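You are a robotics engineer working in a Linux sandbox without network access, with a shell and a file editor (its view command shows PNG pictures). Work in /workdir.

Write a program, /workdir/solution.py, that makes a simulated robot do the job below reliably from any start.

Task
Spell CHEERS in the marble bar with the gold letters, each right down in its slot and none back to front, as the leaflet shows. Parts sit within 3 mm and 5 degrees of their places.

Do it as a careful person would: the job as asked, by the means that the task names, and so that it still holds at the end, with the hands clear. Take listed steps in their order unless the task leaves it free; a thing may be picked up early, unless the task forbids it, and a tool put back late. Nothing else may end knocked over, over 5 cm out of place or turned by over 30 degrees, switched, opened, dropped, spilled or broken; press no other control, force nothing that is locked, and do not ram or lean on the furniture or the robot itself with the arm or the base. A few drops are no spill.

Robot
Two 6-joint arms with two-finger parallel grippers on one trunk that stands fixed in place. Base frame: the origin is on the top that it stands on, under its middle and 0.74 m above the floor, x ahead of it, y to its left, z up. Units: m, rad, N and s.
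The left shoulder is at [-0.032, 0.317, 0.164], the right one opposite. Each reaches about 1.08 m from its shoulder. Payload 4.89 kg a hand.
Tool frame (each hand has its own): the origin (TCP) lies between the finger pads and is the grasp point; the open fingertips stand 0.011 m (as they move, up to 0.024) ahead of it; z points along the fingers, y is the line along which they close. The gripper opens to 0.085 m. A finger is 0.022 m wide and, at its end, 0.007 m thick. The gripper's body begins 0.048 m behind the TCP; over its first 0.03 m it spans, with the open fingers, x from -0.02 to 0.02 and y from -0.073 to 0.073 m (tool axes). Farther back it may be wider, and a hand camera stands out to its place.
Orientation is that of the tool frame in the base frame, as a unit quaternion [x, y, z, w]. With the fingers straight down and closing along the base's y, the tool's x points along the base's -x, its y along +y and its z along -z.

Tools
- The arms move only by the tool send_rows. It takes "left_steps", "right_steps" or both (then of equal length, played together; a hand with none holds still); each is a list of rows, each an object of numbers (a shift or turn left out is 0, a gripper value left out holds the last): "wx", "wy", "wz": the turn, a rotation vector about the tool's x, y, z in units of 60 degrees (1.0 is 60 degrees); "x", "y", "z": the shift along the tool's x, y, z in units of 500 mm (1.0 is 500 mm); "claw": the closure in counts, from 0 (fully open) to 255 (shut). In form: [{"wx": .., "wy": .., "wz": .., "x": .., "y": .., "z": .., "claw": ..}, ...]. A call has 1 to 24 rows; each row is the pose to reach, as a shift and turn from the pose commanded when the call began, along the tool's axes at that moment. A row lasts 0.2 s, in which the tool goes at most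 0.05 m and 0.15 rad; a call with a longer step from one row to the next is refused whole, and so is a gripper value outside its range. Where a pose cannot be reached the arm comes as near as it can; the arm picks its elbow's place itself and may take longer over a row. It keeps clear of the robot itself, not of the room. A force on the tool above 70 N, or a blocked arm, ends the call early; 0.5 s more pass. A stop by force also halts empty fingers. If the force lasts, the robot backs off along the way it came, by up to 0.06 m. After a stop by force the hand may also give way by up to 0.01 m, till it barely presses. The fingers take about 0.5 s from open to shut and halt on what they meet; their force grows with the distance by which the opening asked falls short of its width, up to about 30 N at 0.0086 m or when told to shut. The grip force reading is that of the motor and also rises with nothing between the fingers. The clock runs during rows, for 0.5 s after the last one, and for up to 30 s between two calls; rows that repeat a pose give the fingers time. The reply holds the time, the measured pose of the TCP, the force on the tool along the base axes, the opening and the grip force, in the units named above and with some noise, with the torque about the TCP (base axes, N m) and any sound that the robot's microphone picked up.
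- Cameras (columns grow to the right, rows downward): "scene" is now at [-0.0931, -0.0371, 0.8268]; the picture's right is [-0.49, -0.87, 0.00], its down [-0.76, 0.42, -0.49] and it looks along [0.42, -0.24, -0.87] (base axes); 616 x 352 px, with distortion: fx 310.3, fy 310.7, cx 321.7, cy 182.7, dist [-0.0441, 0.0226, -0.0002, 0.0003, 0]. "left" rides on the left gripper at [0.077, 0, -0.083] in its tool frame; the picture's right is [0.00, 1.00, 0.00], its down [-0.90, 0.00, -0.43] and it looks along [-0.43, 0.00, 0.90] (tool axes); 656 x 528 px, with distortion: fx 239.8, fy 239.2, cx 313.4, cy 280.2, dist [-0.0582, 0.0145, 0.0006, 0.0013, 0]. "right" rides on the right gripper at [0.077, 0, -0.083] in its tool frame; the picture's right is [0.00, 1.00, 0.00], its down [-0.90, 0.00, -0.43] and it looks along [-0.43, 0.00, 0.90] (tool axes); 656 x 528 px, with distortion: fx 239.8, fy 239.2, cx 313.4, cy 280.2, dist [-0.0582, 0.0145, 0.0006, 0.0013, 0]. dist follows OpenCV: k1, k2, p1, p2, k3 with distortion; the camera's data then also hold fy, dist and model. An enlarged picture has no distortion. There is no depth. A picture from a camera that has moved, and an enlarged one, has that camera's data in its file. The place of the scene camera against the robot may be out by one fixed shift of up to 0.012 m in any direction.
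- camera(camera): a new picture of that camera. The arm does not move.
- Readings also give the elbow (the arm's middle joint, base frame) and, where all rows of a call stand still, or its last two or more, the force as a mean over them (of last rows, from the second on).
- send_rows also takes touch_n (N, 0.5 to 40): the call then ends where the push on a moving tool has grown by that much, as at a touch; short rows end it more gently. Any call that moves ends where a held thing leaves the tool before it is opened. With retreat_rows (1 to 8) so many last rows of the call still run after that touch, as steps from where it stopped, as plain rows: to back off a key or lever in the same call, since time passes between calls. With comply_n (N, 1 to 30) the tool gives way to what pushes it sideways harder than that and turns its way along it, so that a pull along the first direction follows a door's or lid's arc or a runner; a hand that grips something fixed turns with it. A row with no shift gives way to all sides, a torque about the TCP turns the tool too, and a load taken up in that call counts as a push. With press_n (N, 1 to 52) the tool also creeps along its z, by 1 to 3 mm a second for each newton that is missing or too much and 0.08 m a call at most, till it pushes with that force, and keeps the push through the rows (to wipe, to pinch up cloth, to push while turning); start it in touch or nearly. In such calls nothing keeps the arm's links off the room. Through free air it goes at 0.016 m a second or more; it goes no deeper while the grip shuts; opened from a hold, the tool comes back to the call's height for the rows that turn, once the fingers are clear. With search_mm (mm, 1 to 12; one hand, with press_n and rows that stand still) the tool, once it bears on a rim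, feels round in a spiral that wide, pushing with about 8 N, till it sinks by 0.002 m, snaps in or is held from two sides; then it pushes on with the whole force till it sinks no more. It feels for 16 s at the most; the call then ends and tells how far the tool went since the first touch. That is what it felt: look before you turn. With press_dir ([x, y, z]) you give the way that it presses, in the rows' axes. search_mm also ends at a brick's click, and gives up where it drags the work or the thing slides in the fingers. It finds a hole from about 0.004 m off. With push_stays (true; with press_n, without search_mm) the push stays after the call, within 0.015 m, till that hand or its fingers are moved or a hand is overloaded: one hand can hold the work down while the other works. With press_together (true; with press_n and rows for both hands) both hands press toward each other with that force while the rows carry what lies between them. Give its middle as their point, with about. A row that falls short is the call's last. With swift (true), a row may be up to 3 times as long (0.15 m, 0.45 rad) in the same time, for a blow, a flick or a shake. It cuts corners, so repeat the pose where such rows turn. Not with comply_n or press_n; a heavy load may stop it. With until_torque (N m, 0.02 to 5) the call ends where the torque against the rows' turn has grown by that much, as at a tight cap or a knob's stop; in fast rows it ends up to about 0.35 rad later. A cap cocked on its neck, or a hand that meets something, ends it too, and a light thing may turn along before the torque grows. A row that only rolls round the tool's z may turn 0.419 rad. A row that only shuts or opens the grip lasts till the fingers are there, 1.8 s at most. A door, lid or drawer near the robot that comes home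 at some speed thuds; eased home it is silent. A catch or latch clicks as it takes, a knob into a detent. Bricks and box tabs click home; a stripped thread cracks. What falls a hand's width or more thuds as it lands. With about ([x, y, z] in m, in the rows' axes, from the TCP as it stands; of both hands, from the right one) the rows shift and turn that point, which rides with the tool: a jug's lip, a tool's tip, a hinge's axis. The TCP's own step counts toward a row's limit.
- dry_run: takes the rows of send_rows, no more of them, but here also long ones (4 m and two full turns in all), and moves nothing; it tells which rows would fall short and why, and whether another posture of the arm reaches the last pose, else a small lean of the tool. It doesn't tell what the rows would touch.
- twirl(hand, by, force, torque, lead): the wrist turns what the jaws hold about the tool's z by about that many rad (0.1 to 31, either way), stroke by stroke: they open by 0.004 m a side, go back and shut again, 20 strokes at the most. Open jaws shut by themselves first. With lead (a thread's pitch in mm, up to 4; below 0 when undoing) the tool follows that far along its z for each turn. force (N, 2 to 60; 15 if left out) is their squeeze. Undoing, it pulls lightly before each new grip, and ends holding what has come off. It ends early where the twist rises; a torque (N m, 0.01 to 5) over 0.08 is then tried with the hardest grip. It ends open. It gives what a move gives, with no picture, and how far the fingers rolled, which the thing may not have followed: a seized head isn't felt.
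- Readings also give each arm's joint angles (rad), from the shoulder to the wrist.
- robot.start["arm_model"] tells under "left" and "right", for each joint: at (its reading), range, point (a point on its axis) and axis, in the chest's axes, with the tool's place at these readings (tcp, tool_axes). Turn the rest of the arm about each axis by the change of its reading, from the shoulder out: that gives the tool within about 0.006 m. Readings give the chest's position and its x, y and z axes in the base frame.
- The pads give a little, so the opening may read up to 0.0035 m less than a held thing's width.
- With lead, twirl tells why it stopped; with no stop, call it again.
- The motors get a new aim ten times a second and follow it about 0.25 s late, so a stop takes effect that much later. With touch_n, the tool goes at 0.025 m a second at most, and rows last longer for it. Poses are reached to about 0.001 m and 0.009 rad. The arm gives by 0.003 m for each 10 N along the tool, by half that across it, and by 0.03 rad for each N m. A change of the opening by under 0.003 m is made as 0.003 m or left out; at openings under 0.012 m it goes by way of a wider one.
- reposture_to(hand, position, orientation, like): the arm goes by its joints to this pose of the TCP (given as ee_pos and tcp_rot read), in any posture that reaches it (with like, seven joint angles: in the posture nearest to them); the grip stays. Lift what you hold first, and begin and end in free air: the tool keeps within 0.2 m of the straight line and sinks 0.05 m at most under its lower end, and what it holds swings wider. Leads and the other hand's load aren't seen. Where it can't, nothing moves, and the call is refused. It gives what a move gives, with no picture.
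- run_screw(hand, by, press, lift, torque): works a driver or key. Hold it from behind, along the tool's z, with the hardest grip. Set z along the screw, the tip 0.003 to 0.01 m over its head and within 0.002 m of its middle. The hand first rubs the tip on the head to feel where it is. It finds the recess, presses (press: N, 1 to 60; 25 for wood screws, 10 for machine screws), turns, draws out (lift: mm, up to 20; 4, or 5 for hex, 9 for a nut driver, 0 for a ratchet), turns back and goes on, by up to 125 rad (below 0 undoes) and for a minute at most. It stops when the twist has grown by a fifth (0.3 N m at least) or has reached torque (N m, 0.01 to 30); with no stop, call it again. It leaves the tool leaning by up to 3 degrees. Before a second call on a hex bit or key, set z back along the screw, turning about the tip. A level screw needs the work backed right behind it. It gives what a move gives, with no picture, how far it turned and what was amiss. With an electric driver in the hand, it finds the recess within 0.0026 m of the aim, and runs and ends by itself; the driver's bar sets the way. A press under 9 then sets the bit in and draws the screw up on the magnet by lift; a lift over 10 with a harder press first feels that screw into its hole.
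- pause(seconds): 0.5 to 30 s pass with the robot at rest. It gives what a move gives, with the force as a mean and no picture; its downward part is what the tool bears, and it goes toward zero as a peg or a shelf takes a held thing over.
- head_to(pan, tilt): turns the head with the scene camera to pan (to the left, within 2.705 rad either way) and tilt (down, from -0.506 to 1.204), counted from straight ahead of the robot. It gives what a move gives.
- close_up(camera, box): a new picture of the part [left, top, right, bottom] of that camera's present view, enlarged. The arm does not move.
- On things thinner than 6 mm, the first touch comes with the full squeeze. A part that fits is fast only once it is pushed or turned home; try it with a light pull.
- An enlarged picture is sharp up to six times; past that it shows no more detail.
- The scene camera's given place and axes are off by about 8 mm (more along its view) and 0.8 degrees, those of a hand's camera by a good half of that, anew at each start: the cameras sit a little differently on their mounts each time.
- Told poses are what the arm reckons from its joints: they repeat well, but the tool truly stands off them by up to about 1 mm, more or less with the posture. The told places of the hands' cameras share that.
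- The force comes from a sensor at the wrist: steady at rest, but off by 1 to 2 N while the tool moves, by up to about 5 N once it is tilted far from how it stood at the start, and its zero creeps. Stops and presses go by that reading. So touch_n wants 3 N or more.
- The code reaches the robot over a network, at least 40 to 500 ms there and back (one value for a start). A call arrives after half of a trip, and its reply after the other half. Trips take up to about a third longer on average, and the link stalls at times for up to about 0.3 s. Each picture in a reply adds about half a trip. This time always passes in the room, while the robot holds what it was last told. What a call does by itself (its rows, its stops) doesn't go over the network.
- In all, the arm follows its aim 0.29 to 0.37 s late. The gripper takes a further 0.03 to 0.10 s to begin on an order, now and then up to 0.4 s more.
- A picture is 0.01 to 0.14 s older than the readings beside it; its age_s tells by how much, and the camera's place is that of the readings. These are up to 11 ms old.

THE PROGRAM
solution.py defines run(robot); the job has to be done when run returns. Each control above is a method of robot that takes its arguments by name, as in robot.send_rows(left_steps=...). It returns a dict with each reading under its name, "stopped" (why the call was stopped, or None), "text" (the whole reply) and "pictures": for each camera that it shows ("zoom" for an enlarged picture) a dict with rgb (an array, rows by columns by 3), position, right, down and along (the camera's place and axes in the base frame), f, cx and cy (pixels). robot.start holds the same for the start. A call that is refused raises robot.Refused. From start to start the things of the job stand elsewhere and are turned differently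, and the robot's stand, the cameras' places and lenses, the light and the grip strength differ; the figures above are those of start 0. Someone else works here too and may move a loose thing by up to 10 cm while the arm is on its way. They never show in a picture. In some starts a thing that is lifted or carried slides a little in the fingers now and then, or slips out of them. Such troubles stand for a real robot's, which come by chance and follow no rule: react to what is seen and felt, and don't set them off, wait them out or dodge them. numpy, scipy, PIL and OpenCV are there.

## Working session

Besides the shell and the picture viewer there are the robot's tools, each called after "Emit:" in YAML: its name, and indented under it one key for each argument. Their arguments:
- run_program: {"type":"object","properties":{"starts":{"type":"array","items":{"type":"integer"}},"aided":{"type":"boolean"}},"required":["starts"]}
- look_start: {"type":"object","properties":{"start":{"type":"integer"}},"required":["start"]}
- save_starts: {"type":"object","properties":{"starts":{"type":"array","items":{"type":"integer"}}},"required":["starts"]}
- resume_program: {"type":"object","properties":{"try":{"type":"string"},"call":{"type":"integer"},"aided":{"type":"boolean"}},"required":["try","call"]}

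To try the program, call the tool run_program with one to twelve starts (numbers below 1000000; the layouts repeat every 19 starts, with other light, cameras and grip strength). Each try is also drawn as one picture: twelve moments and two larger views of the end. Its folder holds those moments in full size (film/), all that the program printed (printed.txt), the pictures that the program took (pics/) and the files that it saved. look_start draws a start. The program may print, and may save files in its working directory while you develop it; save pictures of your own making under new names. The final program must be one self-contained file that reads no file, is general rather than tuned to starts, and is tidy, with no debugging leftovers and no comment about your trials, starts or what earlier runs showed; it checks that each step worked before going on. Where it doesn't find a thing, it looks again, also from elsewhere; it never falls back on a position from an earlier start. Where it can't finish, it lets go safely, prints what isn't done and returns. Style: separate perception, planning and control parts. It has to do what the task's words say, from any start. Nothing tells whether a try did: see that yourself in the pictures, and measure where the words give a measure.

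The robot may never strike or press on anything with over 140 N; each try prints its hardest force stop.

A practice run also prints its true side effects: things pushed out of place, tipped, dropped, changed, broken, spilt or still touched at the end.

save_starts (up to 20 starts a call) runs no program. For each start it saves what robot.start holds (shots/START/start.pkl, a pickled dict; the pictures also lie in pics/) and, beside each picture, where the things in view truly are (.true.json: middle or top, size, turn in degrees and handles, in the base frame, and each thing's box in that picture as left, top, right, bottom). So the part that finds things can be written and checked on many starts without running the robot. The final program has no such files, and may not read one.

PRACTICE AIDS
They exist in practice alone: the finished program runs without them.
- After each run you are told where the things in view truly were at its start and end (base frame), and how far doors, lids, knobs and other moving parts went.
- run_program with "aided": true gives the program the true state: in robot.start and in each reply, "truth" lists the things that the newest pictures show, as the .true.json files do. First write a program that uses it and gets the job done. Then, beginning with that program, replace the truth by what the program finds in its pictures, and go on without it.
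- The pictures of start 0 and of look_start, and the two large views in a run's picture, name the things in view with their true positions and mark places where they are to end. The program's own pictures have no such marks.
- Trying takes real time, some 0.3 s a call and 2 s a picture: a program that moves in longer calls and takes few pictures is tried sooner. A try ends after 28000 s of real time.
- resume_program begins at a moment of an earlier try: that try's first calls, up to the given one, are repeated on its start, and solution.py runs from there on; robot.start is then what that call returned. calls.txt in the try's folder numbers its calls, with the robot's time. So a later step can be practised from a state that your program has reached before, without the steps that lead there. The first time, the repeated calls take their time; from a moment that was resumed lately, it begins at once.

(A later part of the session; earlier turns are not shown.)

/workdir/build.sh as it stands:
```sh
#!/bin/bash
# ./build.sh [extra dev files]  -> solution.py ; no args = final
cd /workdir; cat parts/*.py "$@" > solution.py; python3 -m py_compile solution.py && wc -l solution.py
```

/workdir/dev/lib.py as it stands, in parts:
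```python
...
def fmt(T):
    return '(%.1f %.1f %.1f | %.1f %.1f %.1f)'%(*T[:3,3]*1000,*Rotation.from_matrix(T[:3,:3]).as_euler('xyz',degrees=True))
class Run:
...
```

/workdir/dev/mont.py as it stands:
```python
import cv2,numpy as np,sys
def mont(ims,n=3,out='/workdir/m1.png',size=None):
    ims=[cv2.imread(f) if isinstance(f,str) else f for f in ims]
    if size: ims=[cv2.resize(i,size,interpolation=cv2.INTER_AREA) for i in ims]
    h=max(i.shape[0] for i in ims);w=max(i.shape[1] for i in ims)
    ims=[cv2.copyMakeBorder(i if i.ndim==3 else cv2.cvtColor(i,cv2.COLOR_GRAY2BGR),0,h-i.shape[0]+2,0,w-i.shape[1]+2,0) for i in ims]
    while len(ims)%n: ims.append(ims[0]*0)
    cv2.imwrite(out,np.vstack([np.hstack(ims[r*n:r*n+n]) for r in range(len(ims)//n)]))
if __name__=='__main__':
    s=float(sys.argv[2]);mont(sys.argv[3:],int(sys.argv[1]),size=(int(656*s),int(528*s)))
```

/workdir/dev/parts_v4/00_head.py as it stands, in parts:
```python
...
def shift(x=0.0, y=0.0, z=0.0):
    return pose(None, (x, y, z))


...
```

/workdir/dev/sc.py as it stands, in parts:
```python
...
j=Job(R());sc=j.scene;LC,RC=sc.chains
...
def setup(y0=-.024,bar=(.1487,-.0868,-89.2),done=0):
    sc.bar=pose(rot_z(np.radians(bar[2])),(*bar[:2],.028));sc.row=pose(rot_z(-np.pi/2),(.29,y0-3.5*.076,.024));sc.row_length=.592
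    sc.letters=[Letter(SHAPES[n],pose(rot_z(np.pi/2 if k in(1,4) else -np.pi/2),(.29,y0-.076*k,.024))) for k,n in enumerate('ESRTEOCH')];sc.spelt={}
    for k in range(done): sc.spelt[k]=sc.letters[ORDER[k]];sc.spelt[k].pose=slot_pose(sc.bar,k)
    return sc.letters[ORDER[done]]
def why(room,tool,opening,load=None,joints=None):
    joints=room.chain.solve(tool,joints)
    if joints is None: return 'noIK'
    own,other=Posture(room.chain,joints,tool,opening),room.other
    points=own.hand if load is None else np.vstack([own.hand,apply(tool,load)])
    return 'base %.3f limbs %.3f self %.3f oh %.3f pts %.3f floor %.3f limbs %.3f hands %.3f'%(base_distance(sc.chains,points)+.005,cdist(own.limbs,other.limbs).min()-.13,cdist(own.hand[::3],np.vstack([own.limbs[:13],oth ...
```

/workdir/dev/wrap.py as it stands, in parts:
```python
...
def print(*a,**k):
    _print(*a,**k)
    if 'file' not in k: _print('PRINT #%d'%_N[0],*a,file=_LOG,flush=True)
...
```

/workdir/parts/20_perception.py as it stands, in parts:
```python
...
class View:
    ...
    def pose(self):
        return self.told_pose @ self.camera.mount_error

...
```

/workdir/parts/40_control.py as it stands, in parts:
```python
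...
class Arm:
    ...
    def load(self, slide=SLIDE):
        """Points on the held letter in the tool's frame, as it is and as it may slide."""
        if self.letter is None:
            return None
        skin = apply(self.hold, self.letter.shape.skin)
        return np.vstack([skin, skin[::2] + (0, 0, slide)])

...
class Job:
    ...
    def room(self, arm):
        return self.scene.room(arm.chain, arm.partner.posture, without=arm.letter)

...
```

Emit:
run_program:
  starts: [460,469]
  aided: true

```text
start 460: the program ran to its end; ended at 307 s after 164 calls; force stops 0; side effects: none; picture: runs/034_start460/film.png
truly, at the start (base frame, m): marble bar middle [0.2, -0.347, 0.014], turned -92.0 degrees; c-shaped letter middle [0.29, -0.53, 0.054], turned -90.0 degrees; h-shaped letter middle [0.29, -0.606, 0.055], turned -90.0 degrees; e-shaped letter middle [0.29, -0.074, 0.055], turned -90.0 degrees; e-shaped letter middle [0.29, -0.378, 0.055], turned 90.0 degrees; r-shaped letter middle [0.29, -0.226, 0.055], turned -90.0 degrees; s-shaped letter middle [0.29, -0.15, 0.054], turned 90.0 degrees; flute bowl middle [0.24, 0.152, 0.076], turned -90.0 degrees; flute bowl middle [0.285, 0.224, 0.076], turned -90.0 degrees; t-shaped letter middle [0.29, -0.302, 0.055], turned -90.0 degrees; flute bowl middle [0.195, 0.226, 0.076], turned -90.0 degrees
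truly, at the end (base frame, m): marble bar middle [0.125, -0.086, 0.014], turned -89.0 degrees; c-shaped letter middle [0.123, 0.079, 0.058], turned -90.0 degrees; h-shaped letter middle [0.29, -0.606, 0.055], turned -90.0 degrees; e-shaped letter middle [0.29, -0.074, 0.055], turned -90.0 degrees; e-shaped letter middle [0.29, -0.378, 0.055], turned 90.0 degrees; r-shaped letter middle [0.29, -0.226, 0.055], turned -90.0 degrees; s-shaped letter middle [0.29, -0.15, 0.054], turned 90.0 degrees; flute leaflet middle [0.539, 0.42, 0.133], turned -90.0 degrees; flute bowl middle [0.285, 0.224, 0.076], turned -90.0 degrees; flute bowl middle [0.24, 0.152, 0.076], turned -90.0 degrees; flute bowl middle [0.195, 0.226, 0.076], turned -90.0 degrees
Trouble: the left arm did not get there: injected fault.
Trouble: the left arm did not get there: injected fault.
Trouble: the left arm did not get there: injected fault.
Not done: the letter H is not in slot 2.
Not done: the letter E is not in slot 3.
Not done: the letter E is not in slot 4.
Not done: the letter R is not in slot 5.
Not done: the letter S is not in slot 6.

start 469: the program ran to its end; ended at 267 s after 159 calls; force stops 0; side effects: none; picture: runs/034_start469/film.png
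truly, at the start (base frame, m): marble bar middle [0.223, -0.279, 0.014], turned -89.0 degrees; c-shaped letter middle [0.29, -0.48, 0.054], turned -90.0 degrees; h-shaped letter middle [0.29, -0.556, 0.055], turned -90.0 degrees; e-shaped letter middle [0.29, -0.024, 0.055], turned -90.0 degrees; e-shaped letter middle [0.29, -0.328, 0.055], turned 90.0 degrees; r-shaped letter middle [0.29, -0.176, 0.055], turned -90.0 degrees; s-shaped letter middle [0.29, -0.1, 0.054], turned 90.0 degrees; sign leaflet middle [0.569, -0.179, 0.133], turned -103.0 degrees; o-shaped letter middle [0.29, -0.404, 0.054], turned -90.0 degrees; t-shaped letter middle [0.29, -0.252, 0.055], turned -90.0 degrees; flute bowl middle [0.24, 0.202, 0.076], turned -90.0 degrees; flute bowl middle [0.285, 0.274, 0.076], turned -90.0 degrees
truly, at the end (base frame, m): marble bar middle [0.12, -0.087, 0.014], turned -92.0 degrees; c-shaped letter middle [0.127, 0.078, 0.058], turned -93.0 degrees; h-shaped letter middle [0.29, -0.556, 0.055], turned -90.0 degrees; e-shaped letter middle [0.29, -0.024, 0.055], turned -90.0 degrees; e-shaped letter middle [0.29, -0.328, 0.055], turned 90.0 degrees; r-shaped letter middle [0.29, -0.176, 0.055], turned -90.0 degrees; s-shaped letter middle [0.29, -0.1, 0.054], turned 90.0 degrees; flute bowl middle [0.285, 0.274, 0.076], turned -90.0 degrees; flute bowl middle [0.24, 0.202, 0.076], turned -90.0 degrees; flute bowl middle [0.195, 0.276, 0.076], turned -90.0 degrees
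Trouble: the left arm did not get there: injected fault.
Trouble: the left arm did not get there: injected fault.
Trouble: the left arm did not get there: injected fault.
Not done: the letter H is not in slot 2.
Not done: the letter E is not in slot 3.
Not done: the letter E is not in slot 4.
Not done: the letter R is not in slot 5.
Not done: the letter S is not in slot 6.
```

```bash
cd /workdir; rm -rf dev/parts_v5; cp -r parts dev/parts_v5; ./build.sh && awk 'length>120{print FILENAME": "FNR": "length}' solution.py; grep -c "DEV ONLY" solution.py; md5sum solution.py; tail -32 solution.py
```

```text
1906 solution.py
0
710789c301ac69acf4bb610d862f0a58  solution.py

    def insist_on(self, step, *arguments):
        """Take a step; if it goes wrong, get the hands clear and take it once more."""
        with reported():
            return step(*arguments)
        self.back_off()
        return step(*arguments)

    def spell(self):
        for step in (self.survey, self.fetch_bar, self.read_rack):
            self.insist_on(step)
        for arm in self.arms:
            self.insist_on(self.use, arm)
        for _ in range(2):  # A letter that was out of reach may be less so once the others are out of the rack.
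            for index in self.scene.free:
                with reported():
                    self.set_letter(index)
                if index not in self.scene.spelt:
                    self.back_off()

    def finish(self):
        """Leave the hands empty and clear, and say what is not done."""
        self.back_off()
        for index in self.scene.free:
            print(f"Not done: the letter {WORD[index]} is not in slot {index + 1}.")


def run(robot):
    job = Job(robot)
    with reported():
        job.spell()
    job.finish()
```

Emit:
run_program:
  starts: [1000,1001,1002,1003,1004,1005,1006,1007,1008,1009]

```text
start 1000: the program ran to its end; ended at 541 s after 311 calls; force stops 0; side effects: none; picture: runs/035_start1000/film.png
truly, at the start (base frame, m): marble bar middle [0.193, -0.357, 0.014], turned -100.0 degrees; c-shaped letter middle [0.29, -0.53, 0.054], turned -90.0 degrees; h-shaped letter middle [0.29, -0.606, 0.055], turned -90.0 degrees; e-shaped letter middle [0.29, -0.074, 0.055], turned -90.0 degrees; e-shaped letter middle [0.29, -0.378, 0.055], turned 90.0 degrees; r-shaped letter middle [0.29, -0.226, 0.055], turned -90.0 degrees; s-shaped letter middle [0.29, -0.15, 0.054], turned 90.0 degrees; flute bowl middle [0.24, 0.152, 0.076], turned -90.0 degrees; flute bowl middle [0.285, 0.224, 0.076], turned -90.0 degrees; t-shaped letter middle [0.29, -0.302, 0.055], turned -90.0 degrees; sign leaflet middle [0.59, -0.406, 0.133], turned -83.0 degrees; flute bowl middle [0.195, 0.226, 0.076], turned -90.0 degrees
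truly, at the end (base frame, m): marble bar middle [0.127, -0.086, 0.014], turned -89.0 degrees; c-shaped letter middle [0.124, 0.079, 0.058], turned -89.0 degrees; h-shaped letter middle [0.126, 0.013, 0.059], turned -89.0 degrees; e-shaped letter middle [0.126, -0.052, 0.059], turned -89.0 degrees; e-shaped letter middle [0.127, -0.119, 0.059], turned -89.0 degrees; r-shaped letter middle [0.128, -0.185, 0.059], turned -89.0 degrees; s-shaped letter middle [0.128, -0.251, 0.058], turned -89.0 degrees; flute leaflet middle [0.539, 0.42, 0.133], turned -90.0 degrees; t-shaped letter middle [0.29, -0.302, 0.055], turned -90.0 degrees; flute bowl middle [0.285, 0.224, 0.076], turned -90.0 degrees; sign leaflet middle [0.59, -0.406, 0.133], turned -83.0 degrees; flute bowl middle [0.24, 0.152, 0.076], turned -90.0 degrees; flute bowl middle [0.195, 0.226, 0.076], turned -90.0 degrees; o-shaped letter middle [0.29, -0.454, 0.054], turned -90.0 degrees

start 1001: the program ran to its end; ended at 685 s after 381 calls; force stops 0; side effects: none; picture: runs/035_start1001/film.png
truly, at the start (base frame, m): marble bar middle [0.223, -0.279, 0.014], turned -89.0 degrees; c-shaped letter middle [0.29, -0.48, 0.054], turned -90.0 degrees; h-shaped letter middle [0.29, -0.556, 0.055], turned -90.0 degrees; e-shaped letter middle [0.29, -0.024, 0.055], turned -90.0 degrees; e-shaped letter middle [0.29, -0.328, 0.055], turned 90.0 degrees; r-shaped letter middle [0.29, -0.176, 0.055], turned -90.0 degrees; s-shaped letter middle [0.29, -0.1, 0.054], turned 90.0 degrees; sign leaflet middle [0.569, -0.179, 0.133], turned -103.0 degrees; o-shaped letter middle [0.29, -0.404, 0.054], turned -90.0 degrees; t-shaped letter middle [0.29, -0.252, 0.055], turned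 -90.0 degrees; flute bowl middle [0.24, 0.202, 0.076], turned -90.0 degrees; flute bowl middle [0.285, 0.274, 0.076], turned -90.0 degrees
truly, at the end (base frame, m): marble bar middle [0.121, -0.086, 0.014], turned -88.0 degrees; c-shaped letter middle [0.117, 0.079, 0.058], turned -89.0 degrees; h-shaped letter middle [0.118, 0.014, 0.059], turned -89.0 degrees; e-shaped letter middle [0.121, -0.052, 0.059], turned -88.0 degrees; e-shaped letter middle [0.122, -0.119, 0.059], turned -89.0 degrees; r-shaped letter middle [0.124, -0.184, 0.059], turned -89.0 degrees; s-shaped letter middle [0.127, -0.251, 0.058], turned -89.0 degrees; sign leaflet middle [0.569, -0.179, 0.133], turned -103.0 degrees; flute leaflet middle [0.539, 0.47, 0.133], turned -90.0 degrees; t-shaped letter middle [0.29, -0.252, 0.055], turned -90.0 degrees; flute bowl middle [0.285, 0.274, 0.076], turned -90.0 degrees; flute bowl middle [0.24, 0.202, 0.076], turned -90.0 degrees; o-shaped letter middle [0.29, -0.404, 0.054], turned -90.0 degrees; flute bowl middle [0.195, 0.276, 0.076], turned -90.0 degrees
Trouble: the letter E slipped out of the fingers.

start 1002: the program ran to its end; ended at 511 s after 306 calls; force stops 0; side effects: none; picture: runs/035_start1002/film.png
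truly, at the start (base frame, m): marble bar middle [0.202, -0.313, 0.014], turned -89.0 degrees; c-shaped letter middle [0.29, -0.48, 0.054], turned -90.0 degrees; h-shaped letter middle [0.29, -0.556, 0.055], turned -90.0 degrees; e-shaped letter middle [0.29, -0.024, 0.055], turned -90.0 degrees; e-shaped letter middle [0.29, -0.328, 0.055], turned 90.0 degrees; r-shaped letter middle [0.29, -0.176, 0.055], turned -90.0 degrees; s-shaped letter middle [0.29, -0.1, 0.054], turned 90.0 degrees; sign leaflet middle [0.499, -0.372, 0.133], turned -109.0 degrees; t-shaped letter middle [0.29, -0.252, 0.055], turned -90.0 degrees
truly, at the end (base frame, m): marble bar middle [0.124, -0.086, 0.014], turned -89.0 degrees; c-shaped letter middle [0.12, 0.079, 0.058], turned -89.0 degrees; h-shaped letter middle [0.122, 0.014, 0.059], turned -89.0 degrees; e-shaped letter middle [0.123, -0.053, 0.059], turned -89.0 degrees; e-shaped letter middle [0.125, -0.119, 0.059], turned -88.0 degrees; r-shaped letter middle [0.126, -0.185, 0.059], turned -89.0 degrees; s-shaped letter middle [0.128, -0.25, 0.058], turned -88.0 degrees; sign leaflet middle [0.499, -0.372, 0.133], turned -109.0 degrees; t-shaped letter middle [0.29, -0.252, 0.055], turned -90.0 degrees; flute leaflet middle [0.539, 0.47, 0.133], turned -90.0 degrees; flute bowl middle [0.285, 0.274, 0.076], turned -90.0 degrees; o-shaped letter middle [0.29, -0.404, 0.054], turned -90.0 degrees; flute bowl middle [0.24, 0.202, 0.076], turned -90.0 degrees; flute bowl middle [0.195, 0.276, 0.076], turned -90.0 degrees

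start 1003: the program ran to its end; ended at 505 s after 293 calls; force stops 0; side effects: none; picture: runs/035_start1003/film.png
truly, at the start (base frame, m): marble bar middle [0.184, -0.243, 0.014], turned -81.0 degrees; c-shaped letter middle [0.29, -0.48, 0.054], turned -90.0 degrees; h-shaped letter middle [0.29, -0.556, 0.055], turned -90.0 degrees; e-shaped letter middle [0.29, -0.024, 0.055], turned -90.0 degrees; e-shaped letter middle [0.29, -0.328, 0.055], turned 90.0 degrees; r-shaped letter middle [0.29, -0.176, 0.055], turned -90.0 degrees; s-shaped letter middle [0.29, -0.1, 0.054], turned 90.0 degrees; t-shaped letter middle [0.29, -0.252, 0.055], turned -90.0 degrees; sign leaflet middle [0.495, -0.344, 0.133], turned -90.0 degrees; flute bowl middle [0.24, 0.202, 0.076], turned -90.0 degrees; flute bowl middle [0.285, 0.274, 0.076], turned -90.0 degrees
truly, at the end (base frame, m): marble bar middle [0.122, -0.085, 0.014], turned -86.0 degrees; c-shaped letter middle [0.109, 0.08, 0.058], turned -85.0 degrees; h-shaped letter middle [0.115, 0.014, 0.059], turned -86.0 degrees; e-shaped letter middle [0.119, -0.051, 0.059], turned -86.0 degrees; e-shaped letter middle [0.124, -0.118, 0.059], turned -86.0 degrees; r-shaped letter middle [0.129, -0.183, 0.059], turned -86.0 degrees; s-shaped letter middle [0.134, -0.249, 0.058], turned -85.0 degrees; sign leaflet middle [0.495, -0.344, 0.133], turned -90.0 degrees; t-shaped letter middle [0.29, -0.252, 0.055], turned -90.0 degrees; flute leaflet middle [0.539, 0.47, 0.133], turned -90.0 degrees; flute bowl middle [0.285, 0.274, 0.076], turned -90.0 degrees; o-shaped letter middle [0.29, -0.404, 0.054], turned -90.0 degrees; flute bowl middle [0.24, 0.202, 0.076], turned -90.0 degrees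; flute bowl middle [0.195, 0.276, 0.076], turned -90.0 degrees

start 1004: the program ran to its end; ended at 766 s after 382 calls; force stops 0; side effects: none; picture: runs/035_start1004/film.png
truly, at the start (base frame, m): marble bar middle [0.185, -0.313, 0.014], turned -89.0 degrees; c-shaped letter middle [0.29, -0.48, 0.054], turned -90.0 degrees; h-shaped letter middle [0.29, -0.556, 0.055], turned -90.0 degrees; e-shaped letter middle [0.29, -0.024, 0.055], turned -90.0 degrees; e-shaped letter middle [0.29, -0.328, 0.055], turned 90.0 degrees; r-shaped letter middle [0.29, -0.176, 0.055], turned -90.0 degrees; s-shaped letter middle [0.29, -0.1, 0.054], turned 90.0 degrees; t-shaped letter middle [0.29, -0.252, 0.055], turned -90.0 degrees; flute bowl middle [0.24, 0.202, 0.076], turned -90.0 degrees; flute bowl middle [0.285, 0.274, 0.076], turned -90.0 degrees
truly, at the end (base frame, m): marble bar middle [0.125, -0.087, 0.014], turned -89.0 degrees; c-shaped letter middle [0.122, 0.078, 0.058], turned -89.0 degrees; h-shaped letter middle [0.122, 0.012, 0.059], turned -89.0 degrees; e-shaped letter middle [0.124, -0.054, 0.059], turned -89.0 degrees; e-shaped letter middle [0.126, -0.121, 0.059], turned -89.0 degrees; r-shaped letter middle [0.127, -0.186, 0.059], turned -89.0 degrees; s-shaped letter middle [0.128, -0.252, 0.058], turned -89.0 degrees; flute leaflet middle [0.539, 0.47, 0.133], turned -90.0 degrees; t-shaped letter middle [0.29, -0.252, 0.055], turned -90.0 degrees; sign leaflet middle [0.584, -0.396, 0.133], turned -96.0 degrees; flute bowl middle [0.285, 0.274, 0.076], turned -90.0 degrees; o-shaped letter middle [0.29, -0.404, 0.054], turned -90.0 degrees; flute bowl middle [0.24, 0.202, 0.076], turned -90.0 degrees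; flute bowl middle [0.195, 0.276, 0.076], turned -90.0 degrees
Trouble: the letter R slipped out of the fingers.

start 1005: the program ran to its end; ended at 551 s after 311 calls; force stops 0; side effects: none; picture: runs/035_start1005/film.png
truly, at the start (base frame, m): marble bar middle [0.217, -0.308, 0.014], turned -89.0 degrees; c-shaped letter middle [0.29, -0.48, 0.054], turned -90.0 degrees; h-shaped letter middle [0.29, -0.556, 0.055], turned -90.0 degrees; e-shaped letter middle [0.29, -0.024, 0.055], turned -90.0 degrees; e-shaped letter middle [0.29, -0.328, 0.055], turned 90.0 degrees; r-shaped letter middle [0.29, -0.176, 0.055], turned -90.0 degrees; s-shaped letter middle [0.29, -0.1, 0.054], turned 90.0 degrees; sign leaflet middle [0.548, -0.197, 0.133], turned -106.0 degrees; flute bowl middle [0.24, 0.202, 0.076], turned -90.0 degrees; t-shaped letter middle [0.29, -0.252, 0.055], turned -90.0 degrees; flute bowl middle [0.285, 0.274, 0.076], turned -90.0 degrees; flute bowl middle [0.195, 0.276, 0.076], turned -90.0 degrees
truly, at the end (base frame, m): marble bar middle [0.123, -0.087, 0.014], turned -89.0 degrees; c-shaped letter middle [0.12, 0.078, 0.058], turned -88.0 degrees; h-shaped letter middle [0.121, 0.012, 0.059], turned -89.0 degrees; e-shaped letter middle [0.123, -0.053, 0.059], turned -89.0 degrees; e-shaped letter middle [0.124, -0.12, 0.059], turned -89.0 degrees; r-shaped letter middle [0.125, -0.186, 0.059], turned -88.0 degrees; s-shaped letter middle [0.127, -0.251, 0.058], turned -88.0 degrees; sign leaflet middle [0.548, -0.197, 0.133], turned -106.0 degrees; flute leaflet middle [0.539, 0.47, 0.133], turned -90.0 degrees; t-shaped letter middle [0.29, -0.252, 0.055], turned -90.0 degrees; flute bowl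 middle [0.285, 0.274, 0.076], turned -90.0 degrees; o-shaped letter middle [0.29, -0.404, 0.054], turned -90.0 degrees; flute bowl middle [0.24, 0.202, 0.076], turned -90.0 degrees; flute bowl middle [0.195, 0.276, 0.076], turned -90.0 degrees

start 1006: the program ran to its end; ended at 450 s after 288 calls; force stops 0; side effects: none; picture: runs/035_start1006/film.png
truly, at the start (base frame, m): marble bar middle [0.204, -0.272, 0.014], turned -88.0 degrees; c-shaped letter middle [0.29, -0.48, 0.054], turned -90.0 degrees; h-shaped letter middle [0.29, -0.556, 0.055], turned -90.0 degrees; e-shaped letter middle [0.29, -0.024, 0.055], turned -90.0 degrees; e-shaped letter middle [0.29, -0.328, 0.055], turned 90.0 degrees; r-shaped letter middle [0.29, -0.176, 0.055], turned -90.0 degrees; s-shaped letter middle [0.29, -0.1, 0.054], turned 90.0 degrees; sign leaflet middle [0.58, -0.193, 0.133], turned -98.0 degrees; flute bowl middle [0.24, 0.202, 0.076], turned -90.0 degrees; t-shaped letter middle [0.29, -0.252, 0.055], turned -90.0 degrees; flute bowl middle [0.285, 0.274, 0.076], turned -90.0 degrees; flute bowl middle [0.195, 0.276, 0.076], turned -90.0 degrees
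truly, at the end (base frame, m): marble bar middle [0.123, -0.086, 0.014], turned -89.0 degrees; c-shaped letter middle [0.119, 0.079, 0.058], turned -89.0 degrees; h-shaped letter middle [0.121, 0.013, 0.059], turned -88.0 degrees; e-shaped letter middle [0.29, -0.024, 0.055], turned -90.0 degrees; e-shaped letter middle [0.29, -0.328, 0.055], turned 90.0 degrees; r-shaped letter middle [0.29, -0.176, 0.055], turned -90.0 degrees; s-shaped letter middle [0.29, -0.1, 0.054], turned 90.0 degrees; flute bowl middle [0.24, 0.202, 0.076], turned -90.0 degrees; flute bowl middle [0.195, 0.276, 0.076], turned -90.0 degrees; flute bowl middle [0.285, 0.274, 0.076], turned -90.0 degrees; t-shaped letter middle [0.29, -0.252, 0.055], turned -90.0 degrees; sign leaflet middle [0.58, -0.193, 0.133], turned -98.0 degrees; serving board middle [0.225, 0.47, 0.009], turned -90.0 degrees
he right hand could not draw back: out of reach.
Trouble: the left arm has no clear way to its parking place.
Trouble: the right arm has no clear way to its parking place.
Trouble: the left arm has no clear way to its parking place.
Trouble: the left hand could not draw back: out of reach.
Trouble: the right hand could not draw back: out of reach.
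Trouble: the left arm has no clear way to its parking place.
Trouble: the right arm has no clear way to its parking place.
Trouble: the left hand could not draw back: out of reach.
Trouble: the right hand could not draw back: out of reach.
Trouble: the left arm has no clear way to its parking place.
Trouble: the right arm has no clear way to its parking place.
Trouble: the left arm has no clear way to its parking place.
Trouble: the left hand could not draw back: out of reach.
Trouble: the right hand could not draw back: out of reach.
Trouble: the left arm has no clear way to its parking place.
Trouble: the right arm has no clear way to its parking place.
Trouble: the left hand could not draw back: out of reach.
Trouble: the right hand could not draw back: out of reach.
Trouble: the left arm has no clear way to its parking place.
Trouble: the right arm has no clear way to its parking place.
Trouble: the left arm has no clear way to its parking place.
Trouble: the left hand could not draw back: out of reach.
Trouble: the right hand could not draw back: out of reach.
Trouble: the left arm has no clear way to its parking place.
Trouble: the right arm has no clear way to its parking place.
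Trouble: the left hand could not draw back: out of reach.
Trouble: the right hand could not draw back: out of reach.
Trouble: the left arm has no clear way to its parking place.
Trouble: the right arm has no clear way to its parking place.
Trouble: the left arm has no clear way to its parking place.
Trouble: the left hand could not draw back: out of reach.
Trouble: the right hand could not draw back: out of reach.
Trouble: the left arm has no clear way to its parking place.
Trouble: the right arm has no clear way to its parking place.
Trouble: the left hand could not draw back: out of reach.
Trouble: the right hand could not draw back: out of reach.
Trouble: the left arm has no clear way to its parking place.
Trouble: the right arm has no clear way to its parking place.
Not done: the letter E is not in slot 3.
Not done: the letter E is not in slot 4.
Not done: the letter R is not in slot 5.
Not done: the letter S is not in slot 6.

start 1007: the program ran to its end; ended at 532 s after 306 calls; force stops 0; side effects: none; picture: runs/035_start1007/film.png
truly, at the start (base frame, m): marble bar middle [0.196, -0.313, 0.014], turned -91.0 degrees; c-shaped letter middle [0.29, -0.48, 0.054], turned -90.0 degrees; h-shaped letter middle [0.29, -0.556, 0.055], turned -90.0 degrees; e-shaped letter middle [0.29, -0.024, 0.055], turned -90.0 degrees; e-shaped letter middle [0.29, -0.328, 0.055], turned 90.0 degrees; r-shaped letter middle [0.29, -0.176, 0.055], turned -90.0 degrees; s-shaped letter middle [0.29, -0.1, 0.054], turned 90.0 degrees; t-shaped letter middle [0.29, -0.252, 0.055], turned -90.0 degrees
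truly, at the end (base frame, m): marble bar middle [0.125, -0.087, 0.014], turned -89.0 degrees; c-shaped letter middle [0.123, 0.078, 0.058], turned -89.0 degrees; h-shaped letter middle [0.124, 0.013, 0.059], turned -89.0 degrees; e-shaped letter middle [0.125, -0.054, 0.059], turned -89.0 degrees; e-shaped letter middle [0.126, -0.12, 0.059], turned -89.0 degrees; r-shaped letter middle [0.126, -0.186, 0.059], turned -89.0 degrees; s-shaped letter middle [0.128, -0.252, 0.058], turned -89.0 degrees; sign leaflet middle [0.457, -0.411, 0.133], turned -93.0 degrees; flute leaflet middle [0.539, 0.47, 0.133], turned -90.0 degrees; t-shaped letter middle [0.29, -0.252, 0.055], turned -90.0 degrees; flute bowl middle [0.285, 0.274, 0.076], turned -90.0 degrees; o-shaped letter middle [0.29, -0.404, 0.054], turned -90.0 degrees; flute bowl middle [0.24, 0.202, 0.076], turned -90.0 degrees; flute bowl middle [0.195, 0.276, 0.076], turned -90.0 degrees

start 1008: the program ran to its end; ended at 671 s after 311 calls; force stops 0; side effects: none; picture: runs/035_start1008/film.png
truly, at the start (base frame, m): marble bar middle [0.201, -0.301, 0.014], turned -82.0 degrees; c-shaped letter middle [0.29, -0.48, 0.054], turned -90.0 degrees; h-shaped letter middle [0.29, -0.556, 0.055], turned -90.0 degrees; e-shaped letter middle [0.29, -0.024, 0.055], turned -90.0 degrees; e-shaped letter middle [0.29, -0.328, 0.055], turned 90.0 degrees; r-shaped letter middle [0.29, -0.176, 0.055], turned -90.0 degrees; s-shaped letter middle [0.29, -0.1, 0.054], turned 90.0 degrees; sign leaflet middle [0.451, -0.419, 0.133], turned -101.0 degrees; o-shaped letter middle [0.29, -0.404, 0.054], turned -90.0 degrees; t-shaped letter middle [0.29, -0.252, 0.055], turned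 -90.0 degrees; flute bowl middle [0.24, 0.202, 0.076], turned -90.0 degrees; flute bowl middle [0.285, 0.274, 0.076], turned -90.0 degrees
truly, at the end (base frame, m): marble bar middle [0.123, -0.086, 0.014], turned -88.0 degrees; c-shaped letter middle [0.119, 0.079, 0.058], turned -88.0 degrees; h-shaped letter middle [0.121, 0.013, 0.059], turned -89.0 degrees; e-shaped letter middle [0.123, -0.053, 0.059], turned -89.0 degrees; e-shaped letter middle [0.124, -0.119, 0.059], turned -88.0 degrees; r-shaped letter middle [0.126, -0.185, 0.059], turned -88.0 degrees; s-shaped letter middle [0.128, -0.251, 0.058], turned -89.0 degrees; sign leaflet middle [0.451, -0.419, 0.133], turned -101.0 degrees; t-shaped letter middle [0.29, -0.252, 0.055], turned -90.0 degrees; flute leaflet middle [0.539, 0.47, 0.133], turned -90.0 degrees; flute bowl middle [0.285, 0.274, 0.076], turned -90.0 degrees; o-shaped letter middle [0.29, -0.404, 0.054], turned -90.0 degrees; flute bowl middle [0.24, 0.202, 0.076], turned -90.0 degrees; flute bowl middle [0.195, 0.276, 0.076], turned -90.0 degrees

start 1009: the program ran to its end; ended at 555 s after 307 calls; force stops 0; side effects: none; picture: runs/035_start1009/film.png
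truly, at the start (base frame, m): marble bar middle [0.179, -0.249, 0.014], turned -92.0 degrees; c-shaped letter middle [0.29, -0.48, 0.054], turned -90.0 degrees; h-shaped letter middle [0.29, -0.556, 0.055], turned -90.0 degrees; e-shaped letter middle [0.29, -0.024, 0.055], turned -90.0 degrees; e-shaped letter middle [0.29, -0.328, 0.055], turned 90.0 degrees; r-shaped letter middle [0.29, -0.176, 0.055], turned -90.0 degrees; s-shaped letter middle [0.29, -0.1, 0.054], turned 90.0 degrees; sign leaflet middle [0.443, -0.288, 0.133], turned -98.0 degrees; t-shaped letter middle [0.29, -0.252, 0.055], turned -90.0 degrees; flute bowl middle [0.24, 0.202, 0.076], turned -90.0 degrees; flute bowl middle [0.285, 0.274, 0.076], turned -90.0 degrees
truly, at the end (base frame, m): marble bar middle [0.126, -0.086, 0.014], turned -89.0 degrees; c-shaped letter middle [0.123, 0.079, 0.058], turned -90.0 degrees; h-shaped letter middle [0.124, 0.013, 0.059], turned -89.0 degrees; e-shaped letter middle [0.125, -0.053, 0.059], turned -89.0 degrees; e-shaped letter middle [0.126, -0.12, 0.059], turned -89.0 degrees; r-shaped letter middle [0.127, -0.185, 0.059], turned -89.0 degrees; s-shaped letter middle [0.128, -0.252, 0.058], turned -90.0 degrees; sign leaflet middle [0.443, -0.288, 0.133], turned -98.0 degrees; flute leaflet middle [0.539, 0.47, 0.133], turned -90.0 degrees; t-shaped letter middle [0.29, -0.252, 0.055], turned -90.0 degrees; flute bowl middle [0.285, 0.274, 0.076], turned -90.0 degrees; o-shaped letter middle [0.29, -0.404, 0.054], turned -90.0 degrees; flute bowl middle [0.24, 0.202, 0.076], turned -90.0 degrees; flute bowl middle [0.195, 0.276, 0.076], turned -90.0 degrees
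```

```bash
cd /workdir; head -12 runs/035_start1006/printed.txt; wc -l runs/035_start1006/printed.txt; awk '$1>=125 && $1<=185{printf "%s:%s:%s ",$1,$2,$4}' runs/035_start1006/calls.txt; echo; ls runs/035_start1006/pics | tail -12
```

```text
Trouble: the left arm has no clear way to its parking place.
Trouble: the left hand could not draw back: out of reach.
Trouble: the right hand could not draw back: out of reach.
Trouble: the left arm has no clear way to its parking place.
Trouble: the right arm has no clear way to its parking place.
Trouble: the left arm has no clear way to its parking place.
Trouble: the left hand could not draw back: out of reach.
Trouble: the right hand could not draw back: out of reach.
Trouble: the left arm has no clear way to its parking place.
Trouble: the right arm has no clear way to its parking place.
Trouble: the left arm has no clear way to its parking place.
Trouble: the left hand could not draw back: out of reach.
84 runs/035_start1006/printed.txt
125:253.7:send_rows 126:255.2:send_rows 127:256.6:send_rows 128:258.1:send_rows 129:260.1:send_rows 130:262.0:send_rows 131:263.7:send_rows 132:264.3:dry_run 133:270.3:send_rows 134:272.2:send_rows 135:272.6:camera 136:273.6:dry_run 137:279.5:send_rows 138:281.9:send_rows 139:282.4:camera 140:283.2:close_up 141:284.1:close_up 142:287.1:send_rows 143:290.8:send_rows 144:291.2:close_up 145:293.3:send_rows 146:294.8:send_rows 147:296.3:send_rows 148:298.7:send_rows 149:299.2:close_up 150:301.6:send_rows 151:303.7:send_rows 152:304.2:close_up 153:307.0:send_rows 154:308.2:send_rows 155:310.4:dry_run 156:311.2:dry_run 157:311.9:dry_run 158:312.4:dry_run 159:313.1:dry_run 160:313.6:dry_run 161:315.8:send_rows 162:317.1:send_rows 163:319.3:dry_run 164:320.1:dry_run 165:320.7:dry_run 166:321.2:dry_run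 167:321.9:dry_run 168:322.4:dry_run 169:324.5:send_rows 170:325.8:send_rows 171:327.9:dry_run 172:328.7:dry_run 173:329.4:dry_run 174:329.9:dry_run 175:330.6:dry_run 176:331.1:dry_run 177:333.2:send_rows 178:334.5:send_rows 179:336.6:dry_run 180:337.4:dry_run 181:338.0:dry_run 182:338.6:dry_run 183:339.2:dry_run 184:339.8:dry_run 185:342.0:send_rows 
171_left.json
171_left.png
172_zoom.json
172_zoom.png
173_zoom.json
173_zoom.png
176_zoom.json
176_zoom.png
182_zoom.json
182_zoom.png
185_zoom.json
185_zoom.png
```

View /workdir/runs/035_start1006/film.png

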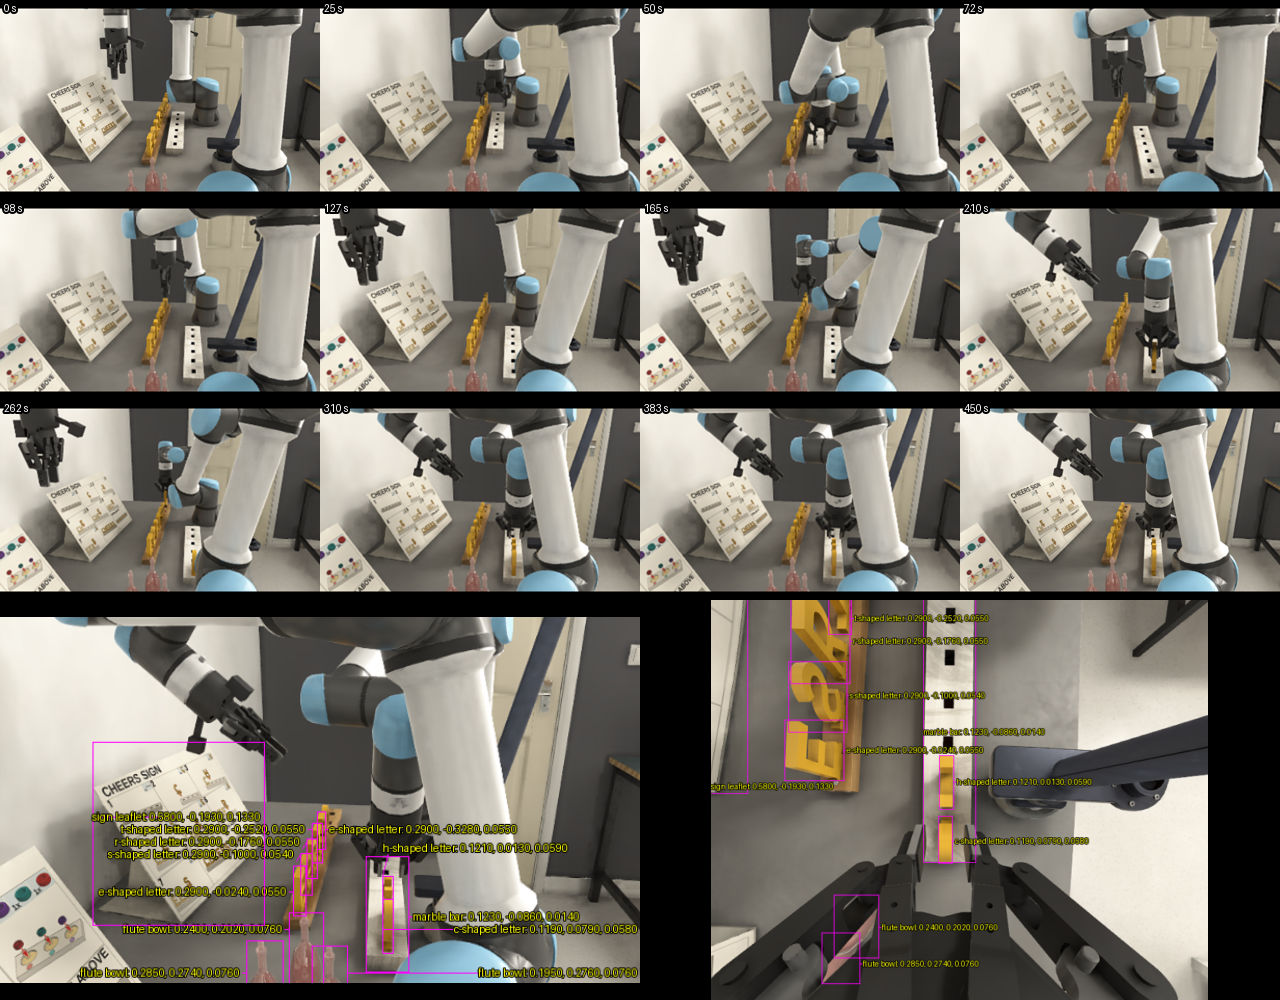

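```bash
cd /workdir && cat dev/mkresume.py; cat > dev/probe.py <<'E'

import pickle
def run(robot):
    np.set_printoptions(precision=3,suppress=True,linewidth=170)
    st=robot.start
    pickle.dump({k:v for k,v in st.items() if k!='pictures'},open('state.pkl','wb'))
    for s in('left','right'): print(s,st[s+'_ee_pos'],st[s+'_joint angles'],st[s+'_elbow'])
    for s in('left','right'):
        tool=pose(Rotation.from_quat(st[s+'_tcp_rot']).as_matrix(),st[s+'_ee_pos'])
        for d in np.vstack([np.eye(3),-np.eye(3)]):
            v=tool[:3,:3].T@d*0.03/0.5
            t=robot.dry_run(**{s+'_steps':[dict(x=float(v[0]),y=float(v[1]),z=float(v[2]))]})['text']
            print(s,d,[l[:170] for l in t.split('\n') if 'short' in l or 'reach' in l][:1])
E
./build.sh dev/probe.py
```

```text
# usage: mkresume.py START RUN body.py  -> solution.py with embedded model; body defines body(job)
import sys,pickle,json,glob,numpy as np
st=pickle.load(open('/workdir/shots/%d/start.pkl'%(int(sys.argv[1])%19),'rb'))
cams=pickle.load(open('/workdir/runs/%s/cams.pkl'%sys.argv[2],'rb'))
src=''.join(open(f).read() for f in sorted(glob.glob('/workdir/parts/*.py')))+open('/workdir/dev/wrap.py').read()
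src+='''
_MODEL=%r
_CAMS=%r
def P(x,y,z,a,b,c): return pose(Rotation.from_euler('xyz',(a,b,c),degrees=True).as_matrix(),np.array((x,y,z))/1000)
def setup(sc,y0=-.024,bar=(.1487,-.0868,-89.2),done=0):
    ORDER=[6,7,0,4,2,1]
    sc.bar=pose(rot_z(np.radians(bar[2])),(*bar[:2],.028));sc.row=pose(rot_z(-np.pi/2),(.29,y0-3.5*.076,.024));sc.row_length=.592
    sc.letters=[Letter(SHAPES[n],pose(rot_z(np.pi/2 if k in(1,4) else -np.pi/2),(.29,y0-.076*k,.024))) for k,n in enumerate('ESRTEOCH')];sc.spelt={}
    for k in range(done): sc.spelt[k]=sc.letters[ORDER[k]];sc.spelt[k].pose=slot_pose(sc.bar,k)
    return sc.letters[ORDER[done]]
def _run(robot):
    robot.start['arm_model']=_MODEL
    robot.start['pictures']={s:{'rgb':np.full((4,4,3),100)} for s in('left','right')}
    job=Job(robot)
    for a in job.arms:
        a.camera.cast,a.camera.mount_error=map(np.array,_CAMS[a.side]);a.camera.cast=a.camera.cast.astype(np.float32);a.camera.calibrated=True
    body(job)
'''%(json.loads(json.dumps(st['arm_model'],default=lambda a:np.asarray(a).tolist())),{k:(c.tolist(),m.tolist()) for k,(c,m) in cams.items()})
open('/workdir/solution.py','w').write(src+open(sys.argv[3]).read())
1919 solution.py
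```

Emit:
resume_program:
  try: "035_start1006"
  call: 152

```text
start 1006: the program ran to its end; ended at 310 s after 12 calls; force stops 0; side effects: none; picture: runs/036_start1006/film.png
truly, at the start (base frame, m): marble bar middle [0.204, -0.272, 0.014], turned -88.0 degrees; c-shaped letter middle [0.29, -0.48, 0.054], turned -90.0 degrees; h-shaped letter middle [0.29, -0.556, 0.055], turned -90.0 degrees; e-shaped letter middle [0.29, -0.024, 0.055], turned -90.0 degrees; e-shaped letter middle [0.29, -0.328, 0.055], turned 90.0 degrees; r-shaped letter middle [0.29, -0.176, 0.055], turned -90.0 degrees; s-shaped letter middle [0.29, -0.1, 0.054], turned 90.0 degrees; sign leaflet middle [0.58, -0.193, 0.133], turned -98.0 degrees; flute bowl middle [0.24, 0.202, 0.076], turned -90.0 degrees; t-shaped letter middle [0.29, -0.252, 0.055], turned -90.0 degrees; flute bowl middle [0.285, 0.274, 0.076], turned -90.0 degrees; flute bowl middle [0.195, 0.276, 0.076], turned -90.0 degrees
truly, at the end (base frame, m): marble bar middle [0.123, -0.086, 0.014], turned -89.0 degrees; c-shaped letter middle [0.119, 0.079, 0.058], turned -89.0 degrees; h-shaped letter middle [0.121, 0.013, 0.059], turned -88.0 degrees; e-shaped letter middle [0.29, -0.024, 0.055], turned -90.0 degrees; e-shaped letter middle [0.29, -0.328, 0.055], turned 90.0 degrees; r-shaped letter middle [0.29, -0.176, 0.055], turned -90.0 degrees; s-shaped letter middle [0.29, -0.1, 0.054], turned 90.0 degrees; flute bowl middle [0.24, 0.202, 0.076], turned -90.0 degrees; flute bowl middle [0.195, 0.276, 0.076], turned -90.0 degrees; flute bowl middle [0.285, 0.274, 0.076], turned -90.0 degrees; t-shaped letter middle [0.29, -0.252, 0.055], turned -90.0 degrees; sign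 leaflet middle [0.58, -0.193, 0.133], turned -98.0 degrees; serving board middle [0.225, 0.47, 0.009], turned -90.0 degrees
left [0.3237, 0.0176, 0.3479] [0.503, 0.283, 0.0, 1.272, 0.782, 1.183, -2.766] [0.1601, 0.3571, 0.572]
right [0.1181, 0.0708, 0.1727] [1.255, 0.29, 0.0, 1.646, 1.527, 1.724, -0.316] [0.0911, -0.303, 0.5709]
left [1. 0. 0.] ['left hand would fall short: row 1 (row 1: the arm would meet the other arm; short by 0.03 m and 0.0 rad; no clear posture reaches the last pose from here; it does with th']
left [0. 1. 0.] ['every row is in reach']
left [0. 0. 1.] ['left hand would fall short: row 1 (row 1: the arm would meet the other arm; short by 0.024 m and 0.0 rad; no clear posture reaches the last pose from here; it does with t']
left [-1. -0. -0.] ['every row is in reach']
left [-0. -1. -0.] ['left hand would fall short: row 1 (row 1: the arm would meet the other arm; short by 0.03 m and 0.0 rad; no clear posture reaches the last pose from here; it does with th']
left [-0. -0. -1.] ['left hand would fall short: row 1 (row 1: the arm would meet the other arm; short by 0.01 m and 0.0 rad; no clear posture reaches the last pose from here; it does with th']
right [1. 0. 0.] ['every row is in reach']
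right [0. 1. 0.] ['right hand would fall short: row 1 (row 1: the arm would meet the other arm; short by 0.03 m and 0.0 rad; no clear posture reaches the last pose from here; it does with t']
right [0. 0. 1.] ['right hand would fall short: row 1 (row 1: the arm would meet the other arm; short by 0.03 m and 0.0 rad; no clear posture reaches the last pose from here; it does with t']
right [-1. -0. -0.] ['right hand would fall short: row 1 (row 1: the arm would meet the other arm; short by 0.03 m and 0.0 rad; no clear posture reaches the last pose from here; it does with t']
right [-0. -1. -0.] ['every row is in reach']
right [-0. -0. -1.] ['every row is in reach']
```

```bash
cd /workdir && ./build.sh >/dev/null && cat > dev/t27.py <<'E'
exec(open('/workdir/dev/sc.py').read())
s=pickle.load(open('/workdir/runs/036_start1006/state.pkl','rb'))
j.arms[0].link.readings.update(s)
setup(-.024,(.123,-.086,-89),2)
l,r=j.arms
print(fmt(l.tool),fmt(r.tool))
print('now',why(j.room(l),l.tool,l.opening,None,l.joints))
for back in (0,.03,.065):
    t=r.tool@shift(z=back);print(back,fmt(t),why(j.room(r),t,.03,None,r.joints))
a,b=l.posture,r.posture;d=cdist(a.limbs,b.limbs);print(np.unravel_index(d.argmin(),d.shape),d.min(),len(a.limbs))
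E
python3 dev/t27.py; python3 - <<'E'
import sys
exec(open('/workdir/dev/lib.py').read())
r=Run('035_start1006')
ims=[cv2.resize(cv2.imread(r.f[n]),(410,330)) for n in (141,144,149)]
cv2.imwrite('/workdir/m1.png',np.hstack(ims))
E
```

```text
(323.7 17.6 347.9 | -179.6 48.5 2.1) (118.1 70.8 172.7 | -179.2 -24.8 -88.3)
now base 0.244 limbs -0.021 self 0.043 oh 0.044 pts 0.049 floor 0.324 limbs 0.075 hands 0.145
0 (118.1 70.8 172.7 | -179.2 -24.8 -88.3) base 0.056 limbs -0.022 self 0.044 oh 0.044 pts 0.041 floor 0.147 limbs 0.117 hands 0.145
0.03 (118.9 58.2 145.5 | -179.2 -24.8 -88.3) base 0.041 limbs -0.006 self 0.063 oh 0.027 pts 0.015 floor 0.120 limbs 0.094 hands 0.156
0.065 (119.8 43.5 113.7 | -179.2 -24.8 -88.3) base 0.033 limbs 0.017 self 0.082 oh 0.015 pts 0.007 floor 0.088 limbs 0.071 hands 0.170
(np.int64(9), np.int64(30)) 0.10872961306172935 33
```

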